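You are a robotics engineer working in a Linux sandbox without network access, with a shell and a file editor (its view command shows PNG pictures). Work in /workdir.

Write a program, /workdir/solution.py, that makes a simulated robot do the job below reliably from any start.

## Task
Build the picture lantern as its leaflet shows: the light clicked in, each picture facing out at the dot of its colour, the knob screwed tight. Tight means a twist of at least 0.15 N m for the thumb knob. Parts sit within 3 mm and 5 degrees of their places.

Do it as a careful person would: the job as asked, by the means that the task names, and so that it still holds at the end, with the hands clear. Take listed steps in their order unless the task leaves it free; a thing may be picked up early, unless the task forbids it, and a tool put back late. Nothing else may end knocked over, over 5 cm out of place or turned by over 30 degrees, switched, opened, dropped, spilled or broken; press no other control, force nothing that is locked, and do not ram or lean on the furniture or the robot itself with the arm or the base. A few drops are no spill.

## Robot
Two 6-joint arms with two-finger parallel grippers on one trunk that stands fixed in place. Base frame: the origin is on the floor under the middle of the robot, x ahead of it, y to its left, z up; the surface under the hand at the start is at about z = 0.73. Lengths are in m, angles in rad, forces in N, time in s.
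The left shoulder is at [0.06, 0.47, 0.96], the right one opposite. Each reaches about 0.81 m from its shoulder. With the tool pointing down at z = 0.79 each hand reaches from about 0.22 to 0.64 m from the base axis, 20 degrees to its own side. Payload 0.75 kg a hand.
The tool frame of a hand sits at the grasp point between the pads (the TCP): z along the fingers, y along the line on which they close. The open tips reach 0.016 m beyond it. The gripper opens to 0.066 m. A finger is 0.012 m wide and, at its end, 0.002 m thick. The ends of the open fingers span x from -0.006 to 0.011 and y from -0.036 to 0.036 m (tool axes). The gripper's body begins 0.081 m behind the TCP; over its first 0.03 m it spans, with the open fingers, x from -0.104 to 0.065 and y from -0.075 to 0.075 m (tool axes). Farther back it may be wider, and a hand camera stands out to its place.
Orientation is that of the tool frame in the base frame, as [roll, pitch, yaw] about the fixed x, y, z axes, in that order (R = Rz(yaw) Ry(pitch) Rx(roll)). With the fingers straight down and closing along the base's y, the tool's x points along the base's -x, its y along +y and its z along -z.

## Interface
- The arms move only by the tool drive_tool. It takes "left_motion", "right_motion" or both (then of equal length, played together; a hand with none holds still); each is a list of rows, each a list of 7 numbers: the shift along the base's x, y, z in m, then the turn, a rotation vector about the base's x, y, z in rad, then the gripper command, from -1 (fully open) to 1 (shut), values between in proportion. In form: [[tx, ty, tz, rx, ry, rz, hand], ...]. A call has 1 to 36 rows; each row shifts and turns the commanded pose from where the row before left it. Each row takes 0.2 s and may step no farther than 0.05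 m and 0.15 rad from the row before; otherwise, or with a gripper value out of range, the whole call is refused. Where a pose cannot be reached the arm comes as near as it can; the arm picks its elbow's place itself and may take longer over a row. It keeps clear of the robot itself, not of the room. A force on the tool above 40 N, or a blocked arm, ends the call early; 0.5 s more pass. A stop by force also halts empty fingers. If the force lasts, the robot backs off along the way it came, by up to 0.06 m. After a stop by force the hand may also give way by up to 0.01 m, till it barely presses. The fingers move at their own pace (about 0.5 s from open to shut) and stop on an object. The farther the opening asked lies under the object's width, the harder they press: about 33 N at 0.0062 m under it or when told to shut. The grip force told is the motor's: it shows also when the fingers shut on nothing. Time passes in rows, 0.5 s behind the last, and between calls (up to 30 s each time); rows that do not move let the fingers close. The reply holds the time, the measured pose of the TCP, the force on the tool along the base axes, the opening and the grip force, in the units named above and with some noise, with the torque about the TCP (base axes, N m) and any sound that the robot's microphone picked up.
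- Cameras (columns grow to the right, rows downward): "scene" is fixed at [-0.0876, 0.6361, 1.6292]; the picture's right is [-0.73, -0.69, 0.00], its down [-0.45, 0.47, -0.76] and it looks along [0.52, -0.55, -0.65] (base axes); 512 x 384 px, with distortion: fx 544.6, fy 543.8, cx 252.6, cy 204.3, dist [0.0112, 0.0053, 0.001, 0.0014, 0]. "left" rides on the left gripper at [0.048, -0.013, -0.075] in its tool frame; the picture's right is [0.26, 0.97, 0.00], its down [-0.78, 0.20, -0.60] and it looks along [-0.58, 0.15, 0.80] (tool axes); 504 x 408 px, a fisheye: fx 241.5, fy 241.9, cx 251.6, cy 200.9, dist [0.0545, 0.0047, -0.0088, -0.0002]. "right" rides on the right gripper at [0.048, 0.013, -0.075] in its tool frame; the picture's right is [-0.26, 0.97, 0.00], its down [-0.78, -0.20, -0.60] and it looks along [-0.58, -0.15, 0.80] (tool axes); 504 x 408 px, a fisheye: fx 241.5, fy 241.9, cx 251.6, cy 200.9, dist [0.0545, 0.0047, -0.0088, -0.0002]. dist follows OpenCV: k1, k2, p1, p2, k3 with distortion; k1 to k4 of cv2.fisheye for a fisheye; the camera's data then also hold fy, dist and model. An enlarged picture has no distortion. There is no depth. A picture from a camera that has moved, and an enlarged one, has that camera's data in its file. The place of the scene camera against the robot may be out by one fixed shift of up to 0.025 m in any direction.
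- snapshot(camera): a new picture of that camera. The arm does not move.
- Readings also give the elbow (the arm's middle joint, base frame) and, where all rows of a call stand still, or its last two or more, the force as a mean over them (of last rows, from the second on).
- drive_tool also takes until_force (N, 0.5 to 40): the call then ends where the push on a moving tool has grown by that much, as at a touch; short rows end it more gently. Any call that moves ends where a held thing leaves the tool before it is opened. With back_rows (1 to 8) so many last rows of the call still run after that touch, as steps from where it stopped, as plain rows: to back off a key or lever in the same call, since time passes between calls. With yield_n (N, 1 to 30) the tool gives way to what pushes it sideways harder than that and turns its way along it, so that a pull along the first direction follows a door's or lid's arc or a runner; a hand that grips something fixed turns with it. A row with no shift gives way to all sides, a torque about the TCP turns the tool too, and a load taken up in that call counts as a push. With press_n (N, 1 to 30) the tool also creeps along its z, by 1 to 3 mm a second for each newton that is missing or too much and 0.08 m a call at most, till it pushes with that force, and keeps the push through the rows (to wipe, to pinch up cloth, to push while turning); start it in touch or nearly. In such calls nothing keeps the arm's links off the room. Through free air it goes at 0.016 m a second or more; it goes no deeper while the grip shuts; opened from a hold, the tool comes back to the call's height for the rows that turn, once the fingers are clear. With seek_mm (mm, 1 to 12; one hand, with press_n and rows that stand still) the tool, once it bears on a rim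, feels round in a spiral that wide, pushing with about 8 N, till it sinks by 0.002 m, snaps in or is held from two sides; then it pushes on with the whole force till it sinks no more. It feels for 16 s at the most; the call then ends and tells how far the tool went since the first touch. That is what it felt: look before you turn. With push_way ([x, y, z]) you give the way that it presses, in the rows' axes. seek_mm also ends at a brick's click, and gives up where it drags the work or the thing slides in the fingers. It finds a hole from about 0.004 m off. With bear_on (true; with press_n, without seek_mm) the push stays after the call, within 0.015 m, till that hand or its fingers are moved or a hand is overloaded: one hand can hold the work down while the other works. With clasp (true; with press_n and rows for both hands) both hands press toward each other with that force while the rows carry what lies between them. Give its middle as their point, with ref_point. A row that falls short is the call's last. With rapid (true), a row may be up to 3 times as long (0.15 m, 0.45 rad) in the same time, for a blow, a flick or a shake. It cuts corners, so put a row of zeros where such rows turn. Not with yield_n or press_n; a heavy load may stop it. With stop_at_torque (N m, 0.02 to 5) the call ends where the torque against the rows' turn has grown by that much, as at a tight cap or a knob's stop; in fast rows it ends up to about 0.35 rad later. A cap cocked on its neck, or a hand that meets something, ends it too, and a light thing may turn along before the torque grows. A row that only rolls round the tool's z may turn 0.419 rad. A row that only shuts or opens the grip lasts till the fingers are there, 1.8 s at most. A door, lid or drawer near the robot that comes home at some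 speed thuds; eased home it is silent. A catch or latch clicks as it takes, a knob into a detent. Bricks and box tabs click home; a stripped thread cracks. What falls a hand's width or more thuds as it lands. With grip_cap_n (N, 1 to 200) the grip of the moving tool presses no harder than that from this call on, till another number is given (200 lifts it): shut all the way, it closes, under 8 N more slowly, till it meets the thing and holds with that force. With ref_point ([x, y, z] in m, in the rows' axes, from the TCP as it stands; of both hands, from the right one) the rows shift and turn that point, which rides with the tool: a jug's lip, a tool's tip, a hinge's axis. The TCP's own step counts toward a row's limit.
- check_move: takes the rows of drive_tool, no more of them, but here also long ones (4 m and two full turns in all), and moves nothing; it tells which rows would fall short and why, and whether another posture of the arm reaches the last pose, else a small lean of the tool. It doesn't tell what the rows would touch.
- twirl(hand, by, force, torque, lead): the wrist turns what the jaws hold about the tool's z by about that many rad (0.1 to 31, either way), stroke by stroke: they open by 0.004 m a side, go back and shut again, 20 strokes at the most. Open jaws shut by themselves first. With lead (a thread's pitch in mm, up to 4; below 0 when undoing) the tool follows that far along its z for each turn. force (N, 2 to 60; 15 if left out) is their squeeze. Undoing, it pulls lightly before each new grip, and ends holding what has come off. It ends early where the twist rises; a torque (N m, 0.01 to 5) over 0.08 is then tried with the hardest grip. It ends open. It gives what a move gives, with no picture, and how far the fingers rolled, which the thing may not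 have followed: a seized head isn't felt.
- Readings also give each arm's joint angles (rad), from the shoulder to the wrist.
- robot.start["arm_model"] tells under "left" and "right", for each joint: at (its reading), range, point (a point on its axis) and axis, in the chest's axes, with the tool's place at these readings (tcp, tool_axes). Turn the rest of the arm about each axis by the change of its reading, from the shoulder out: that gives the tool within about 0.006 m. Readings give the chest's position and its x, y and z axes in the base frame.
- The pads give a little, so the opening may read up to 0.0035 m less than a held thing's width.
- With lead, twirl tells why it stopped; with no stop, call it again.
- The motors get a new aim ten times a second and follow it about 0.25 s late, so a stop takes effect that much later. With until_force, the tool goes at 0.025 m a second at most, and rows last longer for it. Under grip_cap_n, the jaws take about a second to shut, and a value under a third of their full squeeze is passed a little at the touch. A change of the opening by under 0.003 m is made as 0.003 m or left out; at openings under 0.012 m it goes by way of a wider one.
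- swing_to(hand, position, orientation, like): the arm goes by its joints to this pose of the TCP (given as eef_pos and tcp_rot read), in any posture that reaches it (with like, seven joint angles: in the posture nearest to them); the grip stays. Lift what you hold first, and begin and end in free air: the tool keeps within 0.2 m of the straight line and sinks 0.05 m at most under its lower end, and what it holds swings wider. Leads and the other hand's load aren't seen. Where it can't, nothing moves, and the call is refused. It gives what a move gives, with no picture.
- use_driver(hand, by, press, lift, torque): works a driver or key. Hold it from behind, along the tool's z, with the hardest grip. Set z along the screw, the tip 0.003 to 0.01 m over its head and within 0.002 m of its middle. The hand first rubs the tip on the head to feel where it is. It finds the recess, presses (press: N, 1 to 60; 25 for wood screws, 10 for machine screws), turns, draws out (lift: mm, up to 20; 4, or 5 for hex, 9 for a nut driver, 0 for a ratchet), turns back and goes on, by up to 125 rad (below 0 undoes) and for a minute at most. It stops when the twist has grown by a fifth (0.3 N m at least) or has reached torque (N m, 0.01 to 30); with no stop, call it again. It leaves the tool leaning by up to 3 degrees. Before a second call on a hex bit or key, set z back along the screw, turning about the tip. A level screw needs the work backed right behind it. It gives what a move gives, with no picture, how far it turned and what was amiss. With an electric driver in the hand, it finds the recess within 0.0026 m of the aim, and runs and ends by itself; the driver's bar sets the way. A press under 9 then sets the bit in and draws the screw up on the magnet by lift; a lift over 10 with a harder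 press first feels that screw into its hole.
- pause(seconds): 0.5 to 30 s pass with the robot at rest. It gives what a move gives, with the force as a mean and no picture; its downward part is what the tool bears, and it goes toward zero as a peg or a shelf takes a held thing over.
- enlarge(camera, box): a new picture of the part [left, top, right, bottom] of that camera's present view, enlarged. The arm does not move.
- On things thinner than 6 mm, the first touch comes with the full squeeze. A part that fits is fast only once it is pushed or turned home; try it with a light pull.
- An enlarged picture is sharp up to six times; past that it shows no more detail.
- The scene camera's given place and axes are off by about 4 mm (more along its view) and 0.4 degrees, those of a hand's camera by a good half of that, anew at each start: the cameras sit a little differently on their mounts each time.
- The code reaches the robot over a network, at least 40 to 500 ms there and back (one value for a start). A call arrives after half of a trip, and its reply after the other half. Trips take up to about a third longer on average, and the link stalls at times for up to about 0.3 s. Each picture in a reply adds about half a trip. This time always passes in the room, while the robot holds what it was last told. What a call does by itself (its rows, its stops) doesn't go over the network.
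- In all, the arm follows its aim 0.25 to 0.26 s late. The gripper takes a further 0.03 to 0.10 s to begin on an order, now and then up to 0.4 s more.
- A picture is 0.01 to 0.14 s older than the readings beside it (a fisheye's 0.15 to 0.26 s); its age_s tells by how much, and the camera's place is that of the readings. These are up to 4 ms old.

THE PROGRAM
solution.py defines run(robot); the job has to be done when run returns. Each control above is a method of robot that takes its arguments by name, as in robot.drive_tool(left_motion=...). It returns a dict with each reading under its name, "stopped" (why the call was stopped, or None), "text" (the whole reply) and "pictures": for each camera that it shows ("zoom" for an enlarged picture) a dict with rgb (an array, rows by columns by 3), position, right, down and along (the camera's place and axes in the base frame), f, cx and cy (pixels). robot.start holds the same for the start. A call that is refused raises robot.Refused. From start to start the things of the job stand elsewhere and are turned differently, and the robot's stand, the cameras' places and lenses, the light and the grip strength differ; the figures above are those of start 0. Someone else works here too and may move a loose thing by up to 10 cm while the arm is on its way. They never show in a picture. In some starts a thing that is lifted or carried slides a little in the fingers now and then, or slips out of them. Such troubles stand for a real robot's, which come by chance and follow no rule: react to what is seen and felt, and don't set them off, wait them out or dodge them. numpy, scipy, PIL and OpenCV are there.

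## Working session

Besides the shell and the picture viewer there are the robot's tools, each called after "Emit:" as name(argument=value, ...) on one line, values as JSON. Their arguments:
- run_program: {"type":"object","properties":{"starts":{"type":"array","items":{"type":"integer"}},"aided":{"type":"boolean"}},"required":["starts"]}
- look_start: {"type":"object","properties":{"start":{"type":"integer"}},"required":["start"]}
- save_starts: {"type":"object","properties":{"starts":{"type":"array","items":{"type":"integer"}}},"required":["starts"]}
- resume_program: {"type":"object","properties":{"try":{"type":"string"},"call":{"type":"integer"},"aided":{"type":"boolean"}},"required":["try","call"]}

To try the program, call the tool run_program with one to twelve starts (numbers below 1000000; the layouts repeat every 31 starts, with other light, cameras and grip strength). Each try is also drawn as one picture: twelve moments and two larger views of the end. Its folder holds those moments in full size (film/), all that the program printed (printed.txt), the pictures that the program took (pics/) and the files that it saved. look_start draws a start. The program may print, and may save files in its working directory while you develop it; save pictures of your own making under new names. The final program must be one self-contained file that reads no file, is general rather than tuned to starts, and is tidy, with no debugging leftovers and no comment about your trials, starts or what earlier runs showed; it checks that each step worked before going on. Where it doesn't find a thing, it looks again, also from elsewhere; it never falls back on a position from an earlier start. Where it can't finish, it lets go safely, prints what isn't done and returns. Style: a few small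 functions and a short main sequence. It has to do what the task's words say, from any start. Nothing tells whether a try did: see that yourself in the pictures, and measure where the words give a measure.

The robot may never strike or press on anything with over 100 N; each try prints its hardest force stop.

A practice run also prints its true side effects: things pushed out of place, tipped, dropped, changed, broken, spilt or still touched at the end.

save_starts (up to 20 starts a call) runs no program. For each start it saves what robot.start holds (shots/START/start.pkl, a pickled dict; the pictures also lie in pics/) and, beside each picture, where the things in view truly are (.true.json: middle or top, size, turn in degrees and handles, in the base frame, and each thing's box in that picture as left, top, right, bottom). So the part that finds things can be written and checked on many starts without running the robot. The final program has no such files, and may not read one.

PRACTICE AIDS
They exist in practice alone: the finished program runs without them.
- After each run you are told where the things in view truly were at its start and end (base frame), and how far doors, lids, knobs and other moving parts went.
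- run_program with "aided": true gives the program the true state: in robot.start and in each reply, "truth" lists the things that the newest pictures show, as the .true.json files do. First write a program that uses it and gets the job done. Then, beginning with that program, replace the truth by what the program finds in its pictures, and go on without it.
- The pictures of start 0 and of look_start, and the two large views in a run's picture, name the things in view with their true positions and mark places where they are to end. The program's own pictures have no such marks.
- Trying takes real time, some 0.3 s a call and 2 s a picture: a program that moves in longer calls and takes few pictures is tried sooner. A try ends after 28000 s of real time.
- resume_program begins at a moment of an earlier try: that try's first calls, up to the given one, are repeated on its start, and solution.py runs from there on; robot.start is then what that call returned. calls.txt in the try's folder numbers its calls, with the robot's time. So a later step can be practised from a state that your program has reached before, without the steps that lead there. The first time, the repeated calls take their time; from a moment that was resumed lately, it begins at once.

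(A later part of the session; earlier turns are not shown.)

```bash
cd /workdir; wc -l src/*.py dev/*.py tools/*; cat src/a_geom.py src/d_arm.py
```

```text
   73 src/a_geom.py
   83 src/b_shape.py
  110 src/b_shape2.py
  174 src/c_view.py
  206 src/d_arm.py
  107 src/e_kinds.py
  186 src/f_bench.py
  160 src/g_skills.py
  152 src/h_seat.py
  149 src/i_steps.py
   35 dev/collect.py
   73 dev/k0.py
   12 dev/t1.py
   30 dev/t2.py
    7 dev/t3.py
   34 dev/t4.py
   75 dev/util.py
    5 tools/b.sh
    8 tools/build.py
    3 tools/lg.sh
   74 tools/meas.py
   47 tools/mock.py
   11 tools/mont.py
    8 tools/mv.py
    7 tools/t1.py
   11 tools/t2.py
 1840 total
"""Builds the picture lantern with two arms, guided by shape fits in the hand cameras."""
import collections
import contextlib
import functools
import itertools

import cv2
import numpy as np
from scipy.optimize import least_squares
from scipy.spatial import ConvexHull
from scipy.spatial.transform import Rotation

# ---------------------------------------------------------------- geometry

MM, DEG = 0.001, np.pi / 180
X, Y, Z = np.eye(3)
inv, norm = np.linalg.inv, np.linalg.norm


def rot(vector):
    return Rotation.from_rotvec(np.array(vector, float)).as_matrix()


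def rotvec(R):
    return Rotation.from_matrix(R).as_rotvec()


def pose(position=(0, 0, 0), R=np.eye(3)):
    T = np.eye(4)
    T[:3, :3], T[:3, 3] = R, position
    return T


def turned(vector):
    return pose(R=rot(vector))


def carry(T, points):
    return np.asarray(points, float) @ T[:3, :3].T + T[:3, 3]


def between(A, B):
    """Shift and turn, in base axes, that lead from pose A to pose B."""
    return np.r_[B[:3, 3] - A[:3, 3], rotvec(B[:3, :3] @ A[:3, :3].T)]


def nudged(T, step):
    return pose(T[:3, 3] + step[:3], rot(step[3:]) @ T[:3, :3])


def raised(T, height):
    return pose(height * Z) @ T


def backed(T, length):
    return T @ pose(-length * Z)


def unit(v):
    return v / np.maximum(norm(v, axis=-1, keepdims=True), 1e-12)


def bearing(v):
    return np.arctan2(v[1], v[0])


def wrapped(angle):
    return (angle + np.pi) % (2 * np.pi) - np.pi


def tilt(T):
    return np.arccos(np.clip(T[..., 2, 2], -1, 1))


# ---------------------------------------------------------------- arms

UPPER, BEND, FORE, TOOL = 0.3059, 0.1974, 0.300, 0.1997
LOWEST = np.array([-2.9, -1.7, 0.45, -1.9, 0.25, -2.92])
HIGHEST = np.array([2.9, 1.22, 2.9, 1.9, 2.1, 2.92])
DEAD_BAND = np.array([4.5, 13, 8, 2, 1.5, 3]) * 1e-3
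STIFFNESS = np.array([43, 150, 120, 10, 37, 10.0])


class Failure(Exception):
    """A step didn't work."""


def pointing(heading, lean=0.0):
    """Tool axes: fingers down, tipped by lean toward the heading, camera behind."""
    return rot(heading * Z) @ rot((np.pi - lean) * Y)


def spin(axis, angle):
    angle = np.asarray(angle)
    return Rotation.from_rotvec(angle.reshape(-1, 1) * axis).as_matrix().reshape(*angle.shape, 3, 3)


class Arm:
    """Kinematics, calibration and friction-aware motion of one arm."""

    def __init__(self, robot, name):
        self.robot, self.name, start = robot, name, robot.start
        self.shoulder = np.add(start["arm_model"][name]["point"][1], start["chest position"])
        self.errors, self.grip, self.held = np.zeros(10), -1.0, None
        self.note(start)
        self.lens = View(start["pictures"][name])
        self.mount = self.told_mount = inv(self.read) @ self.lens.pose
        self.aim = pose(self.read[:3, 3] + 0.008 * Z, pointing(0))
        self.droop, self.way = self.q - self.inverse(self.aim), np.zeros(6)
        self.home = pose([0.29, 0.85 * self.shoulder[1], 1.0], pointing(0))
        table = np.array([[x, y, 0.73] for x in np.arange(0.24, 0.42, 0.02) for y in np.arange(-0.45, 0.5, 0.02)])
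        self.register(self.tagged(self.lens))
        colours = self.lens.sample(self.lens.project(table)[None])[0, self.lens.shows(table)]
        grey = np.median(colours, 0) if len(colours) > 20 else np.ones(3)
        self.grey = 164 * (grey / grey[1]).clip(0.88, 1.12)

    @property
    def hand(self):
        return Thing("hand", self.pose, shape=hand_shape(round(self.width / MM)))

    def forward(self, q):
        pitch = q[1] + q[2]
        wrist = UPPER * spin(Y, q[1] + BEND)[:, 2] + FORE * spin(Y, pitch)[:, 2]
        R = spin(Z, q[0]) @ Rotation.from_euler("YZY", [pitch, q[3], q[4]]).as_matrix() @ spin(Z, q[5])
        return pose(self.shoulder + spin(Z, q[0]) @ wrist + TOOL * R[:, 2], R)

    def inverse(self, T):
        """Joint angles for one or many poses; a pose too far away gives the stretched arm."""
        wrist = T[..., :3, 3] - TOOL * T[..., :3, 2] - self.shoulder
        reach = norm(wrist, axis=-1)
        elbow = np.arccos(np.clip((reach ** 2 - UPPER ** 2 - FORE ** 2) / (2 * UPPER * FORE), -1, 1))
        upper = np.arccos(wrist[..., 2] / reach) - np.arctan2(FORE * np.sin(elbow), UPPER + FORE * np.cos(elbow))
        waist = np.arctan2(wrist[..., 1], wrist[..., 0])
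        M = spin(Y, -upper - elbow) @ spin(Z, -waist) @ T[..., :3, :3]
        return np.stack([waist, upper - BEND, elbow + BEND, np.arctan2(M[..., 1, 2], M[..., 0, 2]),
                         np.arccos(M[..., 2, 2].clip(-1, 1)), np.arctan2(M[..., 2, 1], -M[..., 2, 0])], -1)

    def ease(self, T):
        """How far the joints stay from their limits at these poses; below zero they are out of reach."""
        q = self.inverse(np.asarray(T))
        return np.minimum(q - LOWEST, HIGHEST - q).min(-1)

    def correction(self, q, errors):
        """From the pose that is read to the true one: joint offsets and sag under the arm's weight."""
        T = self.forward(q)
        levers = [(self.forward(q + 1e-4 * e)[2, 3] - T[2, 3]) / 1e-4 for e in np.eye(6)[1:5]]
        levers[2:] = np.tanh(np.array(levers[2:]) / 0.06)
        return self.forward(q + errors[:6] + np.r_[0, errors[6:] * levers, 0]) @ inv(T)

    def note(self, reply):
        self.reply, self.width = reply, reply[self.name + "_width"]
        self.angles = np.delete(reply[self.name + "_joint angles"], 2) * ([-1, 1, 1, -1, 1, -1] if self.name == "left" else 1)
        self.stand(pose(reply[self.name + "_eef_pos"], Rotation.from_euler("xyz", reply[self.name + "_tcp_rot"]).as_matrix()))

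    def stand(self, read):
        self.read, self.pose = read, self.correction(self.angles, self.errors) @ read
        self.q = self.inverse(self.pose)

    def renew(self):
        """Take a new calibration into account."""
        before = self.q
        self.stand(self.read)
        self.droop += self.q - before

    def send(self, aims, **options):
        rows = []
        for aim in aims:
            step = between(self.aim, aim)
            count = int(max(norm(step[:3]) / 0.048, norm(step[3:]) / 0.145)) + 1
            rows += [[*(step / count).tolist(), float(self.grip)]] * count
            self.aim = aim
        for first in range(0, len(rows), 36):
            self.note(self.robot.drive_tool(**{self.name + "_motion": rows[first:first + 36]}, **options))
            note_move(self)  # DEV
            if self.reply["stopped"]:
                self.resume()
                raise Failure(self.reply["stopped"])

    def resume(self):
        """After a stop the robot holds the tool where it is."""
        self.aim, self.way = self.forward(self.q - self.droop), np.zeros(6)

    def slopes(self, point):
        """How a point that rides with the tool shifts and turns with each joint."""
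        at = pose(carry(inv(self.pose), point))
        return np.array([between(self.pose @ at, self.forward(self.q + 1e-5 * e) @ at) for e in np.eye(6)]).T / 1e-5

    def follow(self, path, learn=True):
        """Drive through these joint angles, leading each joint by its friction."""
        aims, anchor = [], self.q
        for q in path:
            moves = np.abs(q - anchor) > 0.002
            self.way, anchor = np.where(moves, np.sign(q - anchor), self.way), np.where(moves, q, anchor)
            aims.append(self.forward(q - self.droop + DEAD_BAND * self.way))
        self.send(aims + aims[-1:])
        if learn:
            self.droop += (self.q - path[-1]).clip(-0.06, 0.06)

    def nearest(self, goal, point):
        """Joint angles for a pose; sticky joints that barely have to turn rest, and the wrist places the point."""
        change = self.inverse(goal) - self.q
        free = np.abs(change) > [0.003, 0.003, 0.005, 0, 0, 0]
        slopes = self.slopes(point) * np.array([1, 1, 0.3, 0.04, 0.04, 0.1])[:, None]
        return self.q + free * change + np.linalg.lstsq(slopes * free, slopes @ (change * ~free), rcond=1e-4)[0]

    def slide(self, goal, pace=0.012, learn=True, point=None):
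        """Move the tool along a straight line."""
        step = between(self.pose, goal)
        count = int(max(norm(step[:3]), norm(step[3:]) * 0.15) / pace) + 1
        point = self.pose[:3, 3] if point is None else point
        poses = [nudged(self.pose, step * (i + 1) / count) for i in range(count)]
        self.follow([self.nearest(T, point) if count < 4 else self.inverse(T) for T in poses], learn)

    def settle(self, goal, within=0.0012, point=None):
        """Move to a pose nearby and correct till the point, by default the TCP, is there."""
        at = pose() if point is None else pose(carry(inv(self.pose), point))
        for _ in range(4):
            miss = between(self.pose @ at, goal @ at)
            if norm(miss * [1, 1, 0.6, 0.06, 0.06, 0.06]) < within:
                return
            self.slide(goal, point=(self.pose @ at)[:3, 3])

    def press(self, point, force):
        """Push down at a point that rides with the tool."""
        load = -force * self.slopes(point)[2] / STIFFNESS
        self.follow([self.q + share * load for share in np.linspace(0, 1, int(force / 4) + 2)[1:]], learn=False)

    def rub(self, point, centre, radius, force=2.5):
        """Push down lightly while the wrist leads the point in a spiral round the centre."""
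        slopes, shares = self.slopes(point), np.r_[0, np.linspace(0, 1, 33), 0]
        steer = np.r_[np.zeros((3, 2)), inv(slopes[[0, 1, 5], 3:])[:, :2]]
        spiral = (centre - point)[:2] + radius * shares[:, None] * np.c_[np.cos(8 * np.pi * shares), np.sin(8 * np.pi * shares)]
        self.follow(self.q - force * slopes[2] / STIFFNESS + spiral @ steer.T, learn=False)

    def sweep(self, corners, pace=0.035, rest=False):
        """Joint angles on the way through these, each joint turning evenly."""
        path = [self.q]
        for last in corners:
            first = path[-1]
            count = int(np.max(np.abs(last - first) * [0.55, 0.55, 0.45, 0.3, 0.3, 0.27]) / pace) + 1
            path += [first] * (rest and count > 1 and len(path) > 2)
            path += [first + (last - first) * (i + 1) / count for i in range(count)]
        return path[1:]

    def open(self, opening, force=200):
        grip = np.clip(1 - opening / 0.033, -1, 1)
        if grip != self.grip:
            self.grip = grip
            self.send([self.aim] * 4, grip_cap_n=force)

    def picture(self, points=None):
        """What the hand camera sees, enlarged on these points if they are given."""
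        self.lens.pose, frame = self.pose @ self.mount, None
        if points is not None:
            pixels = self.lens.project(points).clip(0, self.lens.size)
            half = max(np.ptp(pixels, axis=0).max() / 2 + 8, 45)
            middle = ((pixels.min(0) + pixels.max(0)) / 2).clip(half, self.lens.size - half)
            frame = np.r_[middle - half, middle + half].astype(int).tolist() if half < 135 else None
        reply = self.robot.enlarge(camera=self.name, box=frame) if frame else self.robot.snapshot(camera=self.name)
        view = self.register(self.tagged(View(reply["pictures"]["zoom" if frame else self.name])))
        note_picture(self, view)  # DEV
        self.stand(view.read)
        return view

    def tagged(self, view):
        view.arm, view.read, view.angles, view.width = self, view.pose @ inv(self.told_mount), self.angles, self.width
        return view

    def register(self, view):
        """Give a view the pose that follows from the calibration."""
        tool = self.correction(view.angles, self.errors) @ view.read
        view.pose, view.blockers = tool @ self.mount, [Thing("fingers", tool, shape=hand_shape(round(view.width / MM), True)), STAND]
        return view

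    def facing(self, target, distance, heading, lean, roll=0.0):
        """The tool pose from which the camera has the target just clear of the fingertips."""
        sight = unit(np.array([-0.24, -4 * self.mount[1, 3], 1]))
        R = pointing(heading, lean) @ rot(roll * sight)
        return pose(target - R @ (distance * sight + self.mount[:3, 3]), R)
```

```bash
cd /workdir; cat src/h_seat.py src/i_steps.py
```

```text
# ---------------------------------------------------------------- seating parts on the base

# height of a seated part's foot over the base's underside, and how far it slides home (mm)
SEATS = {"light": (14, 12), "globe": (39.5, 8), "post": (15, 12), "panel": (26, 89), "plate": (115, 8), "roof": (122, 43), "knob": (156, 9)}
HOVER = 0.018


def seat_pose(kind, side=0):
    at = {"post": (46, 46), "panel": (46, 0)}.get(kind, (0, 0))
    return turned(side * np.pi / 2 * Z) @ pose(np.array([*at, SEATS[kind][0]]) * MM)


def lantern(bench):
    return [bench.base] + [thing for thing in bench.things if thing.carrier is bench.base]


def post_watcher(bench, watcher, mouth, tools):
    """Bring a hand to where it sees the mouth of a seat, clear of the other hand at these poses."""
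    hands = [Thing("hand", T, shape=hand_shape(40)) for T in tools]
    points = np.r_[mouth + circle(8, 4, sides=6) * MM, bench.base.corners[4:] + MM * Z]
    poses = bench.viewpoints(watcher, (mouth + bench.base.middle) / 2, (0.28, 0.33), (0, 0.35, -0.35, 0.7, -0.7, 1, -1), (0.75, 0.55))
    poses = bench.clearest(watcher, [T for T in poses if bench.gaps(watcher, T, hands).min() > 0.04], points, lantern(bench) + hands)
    if not poses:
        raise Failure("can't watch the seat")
    watcher.open(0.066)
    bench.travel(watcher, poses[0])
    refit(bench, watcher, bench.base, 0.02, (0.01, 0.05))


def observe(bench, arm, thing, mouth):
    """Fit the part and the lantern in the pictures of both hands."""
    base, watcher = bench.base, bench.partner(arm)
    near = arm.picture(np.r_[thing.corners, mouth + circle(50, 0) * MM])
    far = watcher.picture(np.r_[thing.corners, base.corners])
    far.blockers.append(arm.hand)
    far.pose = bench.mismatch @ far.pose
    before, things = far.pose, [thing] + [part for part in lantern(bench) if part is not thing]
    fit([near, far], things, {thing: (0.002, 0.03), base: (0.003, 0.02), far: (0.003, 0.01)}, (12, 6, 3, 2), bench.things)
    bench.mismatch = far.pose @ inv(before) @ bench.mismatch
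    note_fit("observe", [near, far], things, bench.things, "mis", (carry(bench.mismatch, mouth) - mouth) * 1e3)  # DEV
    if thing.quality < 0.45 or base.quality < 0.5:
        raise Failure("lost sight of the " + thing.kind)


def offset(bench, thing, place):
    """Shift and turn from the seat to the part, in the seat's axes."""
    T = inv(bench.base.pose @ place) @ thing.pose
    return between(np.eye(4), likest(thing.kind, T, np.eye(4)))


def tool_over(bench, thing, place, height):
    """The tool pose that holds the part this high over its seat."""
    return likest(thing.kind, bench.base.pose @ place @ pose(height * Z), thing.pose) @ inv(thing.local)


def align(bench, arm, place, height, mouth):
    thing = arm.held
    for _ in range(3):
        arm.settle(tool_over(bench, thing, place, height), 0.001, thing.pose[:3, 3])
        before = offset(bench, thing, place)
        observe(bench, arm, thing, mouth)
        log("align", offset(bench, thing, place) * 1e3)  # DEV
        if norm((offset(bench, thing, place) - before) * [1, 1, 0.5, 0.02, 0.02, 0.03]) < 0.001:
            return


def sink(bench, arm, place, slack):
    """Lower the part into its seat, rubbing it about where it catches."""
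    thing, stalls = arm.held, 0
    while (height := offset(bench, thing, place)[2]) > slack and stalls < 3:
        aim = max(-0.003, height - (0.008 if height > (SEATS[thing.kind][1] - 3) * MM else 0.025))
        arm.slide(tool_over(bench, thing, place, aim), 0.003, False, thing.pose[:3, 3])
        log("sink", offset(bench, thing, place) * 1e3)  # DEV
        if offset(bench, thing, place)[2] > max(aim + 0.003, slack):
            stalls += 1
            arm.rub(thing.pose[:3, 3], (bench.base.pose @ place)[:3, 3], (1 + 1.5 * stalls) * MM)
            log("rubbed", offset(bench, thing, place) * 1e3)  # DEV


def bring(bench, arm, place):
    """Carry the held part over its seat and line it up; returns the seat's mouth."""
    thing, depth = arm.held, SEATS[arm.held.kind][1] * MM
    mouth = carry(bench.base.pose @ place, depth * Z)
    hover = depth + HOVER
    tools = [bench.base.pose @ place @ pose(height * Z) @ inv(thing.local) for height in (0, hover)]
    post_watcher(bench, bench.partner(arm), mouth, tools)
    bench.travel(arm, bench.base.pose @ place @ pose(hover * Z) @ inv(thing.local))
    refit(bench, arm, thing, 0.006, (0.002, 0.05))
    bench.mismatch = np.eye(4)
    observe(bench, arm, thing, mouth)
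    align(bench, arm, place, depth + 0.004, mouth)
    return mouth


def seat(bench, arm, place, slack):
    """Put the held part into its seat, till at most the slack is left, and let go."""
    thing, depth = arm.held, SEATS[arm.held.kind][1] * MM
    mouth = bring(bench, arm, place)
    for _ in range(4):
        sink(bench, arm, place, slack - 0.001)
        observe(bench, arm, thing, mouth)
        log("seated?", offset(bench, thing, place) * 1e3)  # DEV
        if offset(bench, thing, place)[2] < slack:
            break
        arm.slide(tool_over(bench, thing, place, depth + 0.006), 0.004)
        align(bench, arm, place, depth + 0.003, mouth)
    else:
        raise Failure("the " + thing.kind + " doesn't go in")
    let_go(arm, thing.kind)
    confirm(bench, arm, thing, place, slack)


def confirm(bench, arm, thing, place, slack):
    """Check that a part sits in its seat, and count it to the lantern from then on."""
    observe(bench, arm, thing, thing.middle)
    miss = offset(bench, thing, place)
    log("released", miss * 1e3)  # DEV
    if miss[2] > slack + 0.0005 or norm(miss[:2]) > 0.0025 or norm(miss[3:]) > 0.08 + 0.04 * (thing.shape.radius < 0.04):
        thing.attach(None)
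        raise Failure("the " + thing.kind + " doesn't sit right")
    thing.carrier, thing.local = bench.base, place


def fetch(bench, thing, place, most_lean):
    """Take the part in a grip that suits its seat; returns the arm, with the seat as turned for that grip."""
    for _ in range(4):
        if holder := [arm for arm in bench.arms if arm.held is thing]:
            return holder[0], thing.seat
        if thing.carrier is None:
            bench.inspect(thing)
        seats = place[None] if thing.kind == "panel" else alike(thing.kind, place, 24)
        if choice := plan(bench, thing, bench.base.pose @ seats, SEATS[thing.kind][1] * MM + HOVER, most_lean):
            thing.seat = inv(bench.base.pose) @ choice[2]
            pick(bench, choice[0], thing, choice[1])
            return choice[0], thing.seat
        set_aside(bench, thing)
    raise Failure("can't get a good grip on the " + thing.kind)


def poke(bench, arm, point):
    """Set the shut fingertips on a point from above."""
    others = bench.obstacles()
    poses = [pose(point + 0.016 * Z, pointing(bearing(point - arm.shoulder) + turn, lean) @ rot(roll * Z))
             for lean in (0, 0.3, 0.6) for turn in (0, 0.6, -0.6) for roll in (0, 0.8, -0.8, 1.6, -1.6)]
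    poses = [raised(T, -0.016) @ pose(-np.array([0.002, 0, 0.016])) for T in poses]
    arm.open(0)
    T = next(T for T in poses if arm.ease(T) > 0.05 and bench.gaps(arm, raised(T, 0.008), others).min() > 0.006)
    bench.travel(arm, raised(T, 0.03))
    arm.settle(raised(T, 0.008), 0.002)
    arm.slide(raised(T, -0.002), 0.003, learn=False)


# ---------------------------------------------------------------- the steps of the job

RACK_NEAR = np.array([0.51, 0.34])


def survey_base(bench):
    """Find the rack and the base, and calibrate both arms."""
    bench.things = []
    for arm in bench.arms:
        bench.travel(arm, pose([0.34, 0.5 * arm.shoulder[1], 0.95], pointing(0, -0.1)))
        fit_mount(arm)
    bench.rack, bench.base = bench.find(["kit", "base"])
    if not calibrate(bench, bench.base):
        raise Failure("the views of the base don't agree")


def survey_parts(bench):
    """Find all other parts, and tell the panels apart by their colours."""
    rack = bench.rack
    bench.things = [bench.base, rack] + [Thing(kind, T, rack) for kind, T in IN_RACK]
    rack.kind, rack.shape = "rack", SHAPES["rack"]
    views, panels = survey_rack(bench), bench.all("panel")
    face = np.array(list(itertools.product([2], range(-32, 33, 4), range(16, 82, 4)))) * MM
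    bench.panels = dict(zip(colour_names([shade(views, carry(panel.pose, face), bench.things) for panel in panels]), panels))
    bench.find(["roof", "plate", "light", "globe", "knob", "tray"], [(0.57, -0.33, 0.75), (0.38, -0.14, 0.75)])
    bench.rack_home = rack.pose


def survey_rack(bench):
    """Find the rack's pose anew, and what still stands in it. Returns the pictures."""
    rack = bench.rack
    parts = [thing for thing in bench.things if thing.carrier is rack]
    kit = Thing("kit", rack.pose, shape=functools.reduce(lambda shape, part: shape.add(part.shape, part.local), parts, Shape().add(rack.shape)))
    things, bench.things = bench.things, [thing for thing in bench.things if thing not in (rack, *parts)] + [kit]
    try:
        views = bench.inspect(kit)
    finally:
        rack.pose, bench.things = kit.pose, things
    log("rack parts", [round(quality(views, part, things), 2) for part in parts])  # DEV
    return views


def fetch_base(bench):
    """Slide the base to where both arms reach it from above, clearing the way first."""
    base = bench.base
    start = base.pose[:3, 3]
    corner, end = np.array([min(start[0], 0.38), *start[1:]]), np.array([*WORKPLACE[:2], start[2]])
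    bench.reserved = np.r_[np.linspace(start, corner, 4), [end]]
    for thing in [thing for thing in bench.things if thing.kind in ("globe", "knob", "light")]:
        distances = norm((thing.middle - bench.reserved)[:, :2], axis=1)
        if distances.min() < 0.14 or distances[-1] < 0.17:
            bench.inspect(thing)
            set_aside(bench, thing)
    haul(bench, base, base, [pose(point, base.pose[:3, :3]) for point in bench.reserved[1:]])
    bench.reserved = [WORKPLACE]
    bench.inspect(base)


def fit_light(bench):
    """Seat the light and press on it, harder and harder, till it snaps in."""
    light, = bench.all("light")
    arm, place = fetch(bench, light, seat_pose("light"), 30)
    seat(bench, arm, place, 0.009)
    top = carry(light.pose, 0.033 * Z)
    poke(bench, arm, top)
    with contextlib.suppress(Failure):
        for force in range(4, 30, 3):
            arm.press(top, force)
            log("press", force, (carry(arm.pose, [0.002, 0, 0.016]) - top) * 1e3, arm.reply[arm.name + "_ft_force"])  # DEV
            if "snap" in arm.reply["text"] or "click" in arm.reply["text"]:
                break
    arm.slide(raised(arm.pose, 0.04), learn=False)
    arm.open(0.066)
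    confirm(bench, arm, light, place, 0.0025)


def fit_part(bench, kind, index=0, most_lean=180):
    arm, place = fetch(bench, bench.all(kind)[index], seat_pose(kind, index), most_lean)
    seat(bench, arm, place, 0.0025)


def pull_rack(bench):
    """Slide the rack, by a post, to where the far panels can be gripped from above."""
    rack = bench.rack
    if norm(rack.pose[:2, 3] - RACK_NEAR) > 0.02:
        haul(bench, rack, bench.all("post")[2], [pose([*RACK_NEAR, rack.pose[2, 3]], rack.pose[:3, :3])])
        survey_rack(bench)


def return_rack(bench):
    """Slide the rack back, by the last panel."""
    rack = bench.rack
    goal = nudged(bench.rack_home, np.r_[0.02 * unit(rack.middle - bench.rack_home[:3, 3]) * [1, 1, 0], 0, 0, 0])
    last, = [thing for thing in bench.things if thing.carrier is rack]
    haul(bench, rack, last, [pose([*goal[:2, 3], rack.pose[2, 3]], rack.pose[:3, :3])])
    survey_rack(bench)
    if norm((rack.pose - bench.rack_home)[:2, 3]) > 0.04:
        raise Failure("the rack isn't back in its place")


def fit_panel(bench, colours):
    """Slide in the farthest of these panels that is left, its picture facing the dot of its colour."""
    colour = max((colour for colour in colours if bench.panels[colour].carrier is not bench.base),
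                 key=lambda colour: (bench.panels[colour].carrier is not bench.rack, bench.panels[colour].middle[0]))
    panel = bench.panels[colour]
    if not any(arm.held for arm in bench.arms):
        views = bench.inspect(bench.base)
        dots = [carry(bench.base.pose @ turned(side * np.pi / 2 * Z), circle(4, 26, (63, 0)) * MM) for side in range(4)]
        bench.dots = colour_names([shade(views, dot, bench.things) for dot in dots])
        log("dots", bench.dots, [shade(views, dot, bench.things) for dot in dots])  # DEV
    arm, place = fetch(bench, panel, seat_pose("panel", bench.dots.index(colour)), 40)
    seat(bench, arm, place, 0.0025)


def fit_knob(bench):
    """Set the knob on the stud and screw it tight, while the other hand holds the base."""
    knob, = bench.all("knob")
    arm, place = fetch(bench, knob, seat_pose("knob"), 0)
    helper = bench.partner(arm)
    mouth = bring(bench, arm, place)
    arm.slide(tool_over(bench, knob, place, 0.004), 0.002, False, knob.pose[:3, 3])
    observe(bench, arm, knob, mouth)
    log("on stud", offset(bench, knob, place) * 1e3)  # DEV


def recover(bench):
    """After a mishap: lift both hands clear, and forget a part that has left the fingers."""
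    for arm in bench.arms:
        if arm.held and not holds(arm, arm.held.kind):
            arm.held.attach(None)
            arm.held = None
        with contextlib.suppress(Failure):
            if not arm.held:
                arm.open(min(arm.width + 0.012, 0.066))
            arm.slide(raised(arm.pose, np.clip(0.96 - arm.pose[2, 3], 0, 0.1)), learn=False)


def insist(bench, step):
    """Do a step; after a mishap, clear up and try it again."""
    for _ in range(3):
        try:
            return step(bench)
        except Failure as trouble:
            print("trying again:", trouble)
            log("RETRY", trouble)  # DEV
            recover(bench)
    step(bench)
```

```bash
cd /workdir; cat src/f_bench.py src/g_skills.py
```

```text
# ---------------------------------------------------------------- the bench: finding things and getting about

GOOD = 0.72


class Bench:
    """The two arms and all things that have been found."""

    def __init__(self, robot):
        self.arms = self.left, self.right = Arm(robot, "left"), Arm(robot, "right")
        self.things, self.base, self.reserved = [], None, [WORKPLACE]

    def all(self, kind):
        return [thing for thing in self.things if thing.kind == kind]

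    def partner(self, arm):
        return self.right if arm is self.left else self.left

    def nearer(self, point):
        return sorted(self.arms, key=lambda arm: norm(point - arm.shoulder))

    def obstacles(self, *but):
        return [thing for thing in self.things if thing not in but] + [STAND, TOP]

    def gaps(self, arm, T, obstacles):
        bodies = [(arm.hand.shape, T)] + ([(arm.held.shape, T @ arm.held.local)] if arm.held else [])
        return np.array([min(thing.gap(*body) for body in bodies) for thing in obstacles])

    def route(self, arm, goal):
        """Joint angles of the corners of the lowest free way to the goal, if there is one."""
        obstacles = self.obstacles(arm.held) + [LEAFLET, self.partner(arm).hand]
        need = np.minimum(0.022, np.minimum(self.gaps(arm, arm.pose, obstacles), self.gaps(arm, goal, obstacles)) - 0.004)
        for home, height in itertools.product(([], [arm.home]), (0, 0.86, 0.92, 0.98, 1.04, 1.1)):
            first, last = (raised(T, max(0, height - T[2, 3])) for T in (arm.pose, goal))
            corners = [arm.inverse(T).clip(LOWEST, HIGHEST) for T in (first, *home, last, goal)]
            if all((self.gaps(arm, arm.forward(q), obstacles) >= need).all() for q in arm.sweep(corners, 0.025)):
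                return corners

    def travel(self, arm, goal):
        """Go round everything to the goal; the other hand makes way if it has to."""
        other = self.partner(arm)
        corners = self.gaps(arm, goal, [other.hand])[0] > 0.02 and self.route(arm, goal)
        if not corners and goal is not arm.home:
            self.travel(other, other.home)
            corners = self.route(arm, goal)
        if not corners:
            log("NO ROUTE")  # DEV
            corners = [arm.inverse(T).clip(LOWEST, HIGHEST) for T in (raised(arm.pose, 0.1), arm.home, raised(goal, 0.1), goal)]
        path = arm.sweep(corners, rest=True)
        if len(path) > 9:
            arm.follow(path[:-3])
            path = path[-3:]
        arm.follow(path)
        note_travel(arm, goal)  # DEV

    def viewpoints(self, arm, target, distances, headings=(0, 0.5, -0.5, 1, -1), leans=(0.3, 0.1, 0.5, 0.7), rolls=(0,)):
        """Poses from which the hand camera has a clear view of the target."""
        ahead, others = bearing(target - arm.shoulder), self.obstacles(arm.held) + [LEAFLET]
        for distance, heading, lean, roll in itertools.product(distances, headings, leans, rolls):
            T = arm.facing(target, distance, ahead + heading, lean, roll)
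            if arm.ease(T) > 0.08 and self.gaps(arm, T, others).min() > 0.04:
                yield T

    @staticmethod
    def clearest(arm, poses, points, others):
        """The first of the poses from which about the fewest of these points are hidden."""
        def hidden(T):
            return round(6 * np.any([other.hides((T @ arm.mount)[:3, 3], points) for other in (STAND, *others)], 0).mean())

        return sorted(poses, key=hidden)[:1]

    def spot(self, arm, view, kind):
        """The thing of this kind in a wide picture, checked in an enlarged one."""
        for place in spots(view, kind, self.things):
            reach = SHAPES[kind].radius
            close = arm.picture(place + circle(1.2 * reach / MM + 20, 0) * MM)
            trials = locate([close], Thing(kind), attitudes(kind, place), 0.02 + 0.45 * reach, others=self.things, keep=6)
            for trial in trials:
                whole, paint = exposure(close, trial, self.things), paint_share(view, trial, self.things)
                note_fit("spot", [close], [trial], self.things, whole, paint, trial is trials[0])  # DEV
                if trial.quality > GOOD + 0.1 * (reach < 0.04) and whole > 0.6 and paint > 0.05 and abs(trial.corners[:, 2].min() - 0.74) < 0.04:
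                    return trial

    def find(self, kinds, first=()):
        """Look over the table, from more and more places, till one thing of each kind is found."""
        found = {}
        sweep = [(x, y, 0.75) for x, y in ((0.57, 0.28), (0.57, 0.03), (0.57, -0.33), (0.38, -0.14), (0.36, 0.2), (0.36, -0.4))]
        for heading, target in itertools.product((0, 0.7, -0.7), np.array([*first, *sweep])):
            arm = self.nearer(target)[0]
            towards = heading - 0.6 * bearing(target - arm.shoulder)
            for T in itertools.islice(self.viewpoints(arm, target, (0.33, 0.4), (towards, heading, 0)), 1):
                arm.open(0.066)
                self.travel(arm, T)
                view = arm.picture()
                for kind in kinds:
                    if kind not in found and (thing := self.spot(arm, view, kind)):
                        found[kind] = thing
                        self.things.append(thing)
            if len(found) == len(kinds):
                return [found[kind] for kind in kinds]
        raise Failure("can't find the " + ", ".join(kind for kind in kinds if kind not in found))

    def views(self, thing):
        """Pictures of a thing from two sides, in which it shows well."""
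        arm, middle, views = self.nearer(thing.middle)[0], thing.middle, []
        others = [other for other in self.things if thing not in (other, other.carrier)]
        distances = 0.17 + thing.shape.radius * 1.3 + np.array([0, 0.06, 0.12])
        arm.open(0.066)
        for side, leans in ((1, (0.6, 0.4, 0.2)), (-1, (0.3, 0.5, 0.1, 0.7))):
            poses = self.viewpoints(arm, middle, distances, side * np.array([0.7, 0.4, 1.1, 0.1]), leans)
            for T in self.clearest(arm, itertools.islice(poses, 16), carry(thing.pose, thing.shape.points[::9]), others):
                self.travel(arm, T)
                views.append(arm.picture(middle + circle(thing.shape.radius / MM + 22, 0) * MM))
        return views

    def inspect(self, thing):
        """Learn a thing's place and attitude; look for it if it is gone. Returns the pictures."""
        for _ in range(3):
            views, guesses = self.views(thing), [thing.pose] + attitudes(thing.kind, thing.middle)
            for best in locate(views, thing, guesses, 0.025, (0.02, 0.2), self.things, 12)[:1] if views else ():
                note_fit("inspect", views, [best], [t for t in self.things if t is not thing])  # DEV
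                if best.quality > GOOD - 0.05:
                    thing.pose = raised(likest(thing.kind, best.pose, thing.pose), max(0, TABLE - best.corners[:, 2].min()))
                    return views
            self.things.remove(thing)
            try:
                found, = self.find([thing.kind], [thing.middle * [1, 1, 0] + 0.75 * Z])
                thing.carrier, thing.pose = None, likest(thing.kind, found.pose, thing.pose)
                self.things.remove(found)
            finally:
                self.things.append(thing)
        raise Failure("can't make out how the " + thing.kind + " lies")


def fit_mount(arm):
    """Find where the camera truly sits on the hand, from the pads at two openings."""
    shifts = []
    for opening in (0.04, 0.066):
        arm.open(opening)
        pads = pad_shape(arm.width)
        view = arm.picture(carry(arm.pose, pads.corners * [1, 1, 0.6]))
        tool, view.blockers = view.pose @ inv(arm.mount), []
        trials = [Thing("pads", tool @ pose(np.array(shift) * 0.002), shape=pads) for shift in itertools.product((1, -1), repeat=3)]
        for trial in trials:
            fit([view], [trial], {trial: (0.004, 0.002)}, (24, 12, 6, 3))
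        best = max(trials, key=lambda trial: trial.quality)
        shifts.append((inv(best.pose) @ tool)[:3, 3] * (best.quality > 0.5))
        note_fit("pads", [view], [best], (), shifts[-1] * 1e3)  # DEV
    arm.mount = pose(np.mean(shifts, 0)) @ arm.mount


def spread_out(arm, poses, count):
    """Those of the poses that differ most in their joint angles, in an order for a short trip."""
    angles, chosen = arm.inverse(np.array(poses)) * [1, 1.5, 1.5, 1, 1, 0.6], [0]
    while len(chosen) < min(count, len(poses)):
        chosen.append(norm(angles[:, None] - angles[chosen], axis=2).min(1).argmax())
    return [poses[i] for i in sorted(chosen, key=lambda i: angles[i, 5])]


def calibrate(bench, base):
    """Learn the errors of both arms' joints from views of the base."""
    sights = []
    for arm in bench.arms:
        poses = list(bench.viewpoints(arm, base.middle, (0.28, 0.38), leans=(0.45, 0.2, 0.75), rolls=(0, 1.3, -1.3)))
        for T in spread_out(arm, poses, 7):
            bench.travel(arm, T)
            view = arm.picture(base.middle + circle(130, 0) * MM)
            guesses = [base.pose @ turned(angle * Z) for angle in (0, 0.07, -0.07)]
            sights += [(view, inv(view.pose) @ trial.pose) for trial in locate([view], base, guesses, 0.045)[:1] if trial.quality > 0.75]

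    def misfit(x):
        place = nudged(level, x[20:])
        bench.left.errors, bench.right.errors = x[:10], x[10:20]
        misses = [between(place, view.arm.register(view).pose @ seen) / np.repeat([0.001, 0.004], 2 * [3]) for view, seen in sights]
        return np.r_[np.concatenate(misses), x / np.r_[np.tile(np.repeat([0.012, 0.04, 0.02], (3, 3, 4)), 2), 1, 1, 5e-4, 1e-3, 1e-3, 1]]

    level = resting("base", base.middle, 0, 0, bearing(base.pose[:3, 0]))
    solution = least_squares(misfit, np.zeros(26), x_scale=0.01, loss="soft_l1").x
    misses = misfit(solution)[:-26].reshape(-1, 6)
    log("calibration", len(sights), solution * 1e3, misses.std(0))  # DEV
    base.pose = nudged(level, solution[20:])
    for arm in bench.arms:
        arm.renew()
    return all(sum(view.arm is arm and np.abs(miss).max() < 3 for (view, _), miss in zip(sights, misses)) > 4 for arm in bench.arms)


# ---------------------------------------------------------------- taking and placing

CONTACT = np.array([1.5, 0, 11]) * MM


def jaw_opening(kind):
    return min(KINDS[kind].width + 24, 66)


def holds(arm, kind):
    """Whether the fingers have stopped at this kind's width."""
    return abs(arm.width / MM - 0.95 * KINDS[kind].width + 0.3) < 1.5 + 0.07 * KINDS[kind].width


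def grips(kind, most_lean):
    """Tool poses in a thing's frame; the fingers close along its x or an axis that looks alike."""
    leans = np.radians([lean for lean in range(-170, 181, 10) if abs(lean) <= min(most_lean, KINDS[kind].lean)])
    contact = CONTACT * [most_lean > 0, 1, 1]
    poses = [pose(np.array(KINDS[kind].point) * MM, pointing(side * np.pi / 2, lean)) @ pose(-contact)
             for side in ((1,) if KINDS[kind].turns > 4 else (1, -1)) for lean in leans]
    return np.concatenate([alike(kind, np.eye(4), 24) @ grip for grip in poses])


def strain(arm, T, height):
    """How awkward these tool poses are, with the ways up and back from them; endless where out of reach."""
    ease = np.min([arm.ease(near) for near in (T, raised(T, height), backed(T, 0.06))], 0)
    lean = np.pi - tilt(T)
    cost = lean ** 2 + 0.5 * lean + 4 * (0.3 - ease).clip(0) + 0.06 * np.abs(arm.inverse(T)[..., 5])
    return np.where((ease > 0.03) & (lean < 62 * DEG), cost, np.inf)


def plan(bench, thing, goals, height=0.05, most_lean=180, via=()):
    """The easiest arm, grip and goal with which the thing can be taken and brought there, if there is any."""
    if KINDS[thing.kind].turns > 4:
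        thing.pose = min(alike(thing.kind, thing.pose), key=lambda T: abs(T[2, 0]))
    options, goals, others = grips(thing.kind, most_lean), np.array(goals), bench.obstacles(thing)
    stations = [*goals, *via, thing.pose]
    costs = np.array([strain(arm, thing.pose @ options, 0.04) + strain(arm, goals[:, None] @ options, height) for arm in bench.arms])
    hand = hand_shape(round(jaw_opening(thing.kind)))

    @functools.cache
    def free(station, grip):
        T = raised(stations[station] @ options[grip], 0.006)
        return all(other.gap(hand, near) > 0.004 for near in (T, backed(T, 0.04)) for other in others)

    for index in np.argsort(costs, axis=None)[:np.isfinite(costs).sum()]:
        arm, goal, grip = np.unravel_index(index, costs.shape)
        if all(free(station, grip) for station in (*range(len(goals), len(stations)), goal)):
            log("plan", thing.kind, bench.arms[arm].name, costs[arm, goal, grip], 180 - tilt(thing.pose @ options[grip]) / DEG, 180 - tilt(goals[goal] @ options[grip]) / DEG)  # DEV
            return bench.arms[arm], options[grip], goals[goal]


def refit(bench, arm, thing, span=0.012, doubt=(0.004, 0.04)):
    """Correct the thing's pose from one close look."""
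    view = arm.picture(np.concatenate([thing.corners + span * way for way in (X, -X, Y, -Y)]))
    for best in locate([view], thing, [thing.pose], span, doubt, bench.things, 2)[:1]:
        note_fit("refit", [view], [best], [t for t in bench.things if t is not thing], between(thing.pose, best.pose) * 1e3)  # DEV
        if best.quality > 0.55:
            thing.pose = likest(thing.kind, best.pose, thing.pose)
            return
    raise Failure("the " + thing.kind + " isn't where it was")


def grasp(bench, arm, thing, grip):
    arm.open(jaw_opening(thing.kind) * MM)
    bench.travel(arm, backed(thing.pose @ grip, 0.06))
    for back in (0.06, 0.025):
        arm.settle(backed(thing.pose @ grip, back), 0.003)
        refit(bench, arm, thing)
    arm.settle(backed(thing.pose @ grip, 0.008), 0.002)
    arm.settle(thing.pose @ grip, 0.0015)
    log("at grip", between(thing.pose @ grip, arm.pose) * 1e3)  # DEV
    arm.open(0)
    log("shut", arm.width * 1e3, arm.reply[arm.name + "_finger_force"], between(thing.pose @ grip, arm.pose) * 1e3)  # DEV
    if not holds(arm, thing.kind):
        raise Failure("the fingers missed the " + thing.kind)


def pick(bench, arm, thing, grip):
    grasp(bench, arm, thing, grip)
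    thing.attach(arm)
    thing.local, arm.held, start = pose(-carry(thing.local @ grip, CONTACT)[1] * Y) @ thing.local, thing, arm.pose
    arm.slide(raised(start, 0.02), 0.005)
    arm.settle(raised(start, 0.04), 0.005)
    refit(bench, arm, thing, 0.006, (0.002, 0.04))


def let_go(arm, kind):
    if arm.held:
        arm.held.attach(None)
    arm.held = None
    arm.open(min(KINDS[kind].width + 12, 66) * MM)
    arm.slide(backed(arm.pose, 0.012), 0.006)
    arm.slide(backed(arm.pose, 0.04))


def put(bench, arm, goal):
    """Set the held thing down on the table."""
    thing = arm.held
    bench.travel(arm, raised(goal, 0.035) @ inv(thing.local))
    refit(bench, arm, thing, 0.008, (0.002, 0.05))
    arm.settle(raised(goal, 0.01) @ inv(thing.local), 0.002)
    arm.slide(raised(goal, -0.003) @ inv(thing.local), 0.004, learn=False)
    arm.press(thing.middle, 2)
    log("put", between(goal, thing.pose) * 1e3)  # DEV
    let_go(arm, thing.kind)


def free_spots(bench, thing):
    """Places on the table, away from the workplace, with the most room round them."""
    places = [np.array([x, y, TABLE + 0.02]) for x in np.arange(0.27, 0.46, 0.03) for y in np.arange(-0.42, 0.45, 0.04) if y < 0 or x < 0.32]
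    others = [other for other in bench.things if other is not thing]

    def merit(place):
        room = min(other.shape.distance(carry(inv(other.pose), [place])) for other in others)
        return min(room, norm((place - bench.reserved)[:, :2], axis=1).min() - 0.12, 0.08) - 0.03 * norm(place - thing.middle)

    return sorted(places, key=merit, reverse=True)[:12]


def set_aside(bench, thing):
    """Move a thing to a free spot: upright if it can be, else lying so that the next grip can raise it."""
    places, start = free_spots(bench, thing), thing.pose
    upright = [T for place in places[:3] for T in alike(thing.kind, resting(thing.kind, place, 0, 0), 12)]
    choice = thing.kind != "post" and plan(bench, thing, upright)
    for place, turn in itertools.product(places, (0, 0.5, -0.5)):
        if not choice and 90 in KINDS[thing.kind].tilts:
            thing.pose = lying = resting(thing.kind, place, np.pi / 2, bearing(bench.nearer(place)[0].shoulder - place) + turn)
            handy, thing.pose = plan(bench, thing, upright), start
            choice = handy and plan(bench, thing, alike(thing.kind, lying, 12))
    if not choice:
        raise Failure("can't reach the " + thing.kind)
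    arm, grip, goal = choice
    pick(bench, arm, thing, grip)
    put(bench, arm, goal)
    bench.inspect(thing)


def haul(bench, body, part, stops):
    """Slide a body over the table through these poses, gripping a part of it, anew where need be."""
    local = inv(body.pose) @ part.pose
    for count in range(len(stops), 0, -1):
        if choice := plan(bench, part, [stops[count - 1] @ local], 0, via=[T @ local for T in stops[:count - 1]]):
            break
    else:
        raise Failure("can't get hold of the " + body.kind)
    arm, grip, _ = choice
    grasp(bench, arm, part, grip)
    body.attach(arm)
    try:
        for T in stops[:count]:
            arm.slide(T @ inv(body.local), 0.008, learn=False)
        log("hauled", between(T, body.pose) * 1e3)  # DEV
    finally:
        body.attach(None)
        let_go(arm, part.kind)
    if stops[count:]:
        haul(bench, body, part, stops[count:])
```

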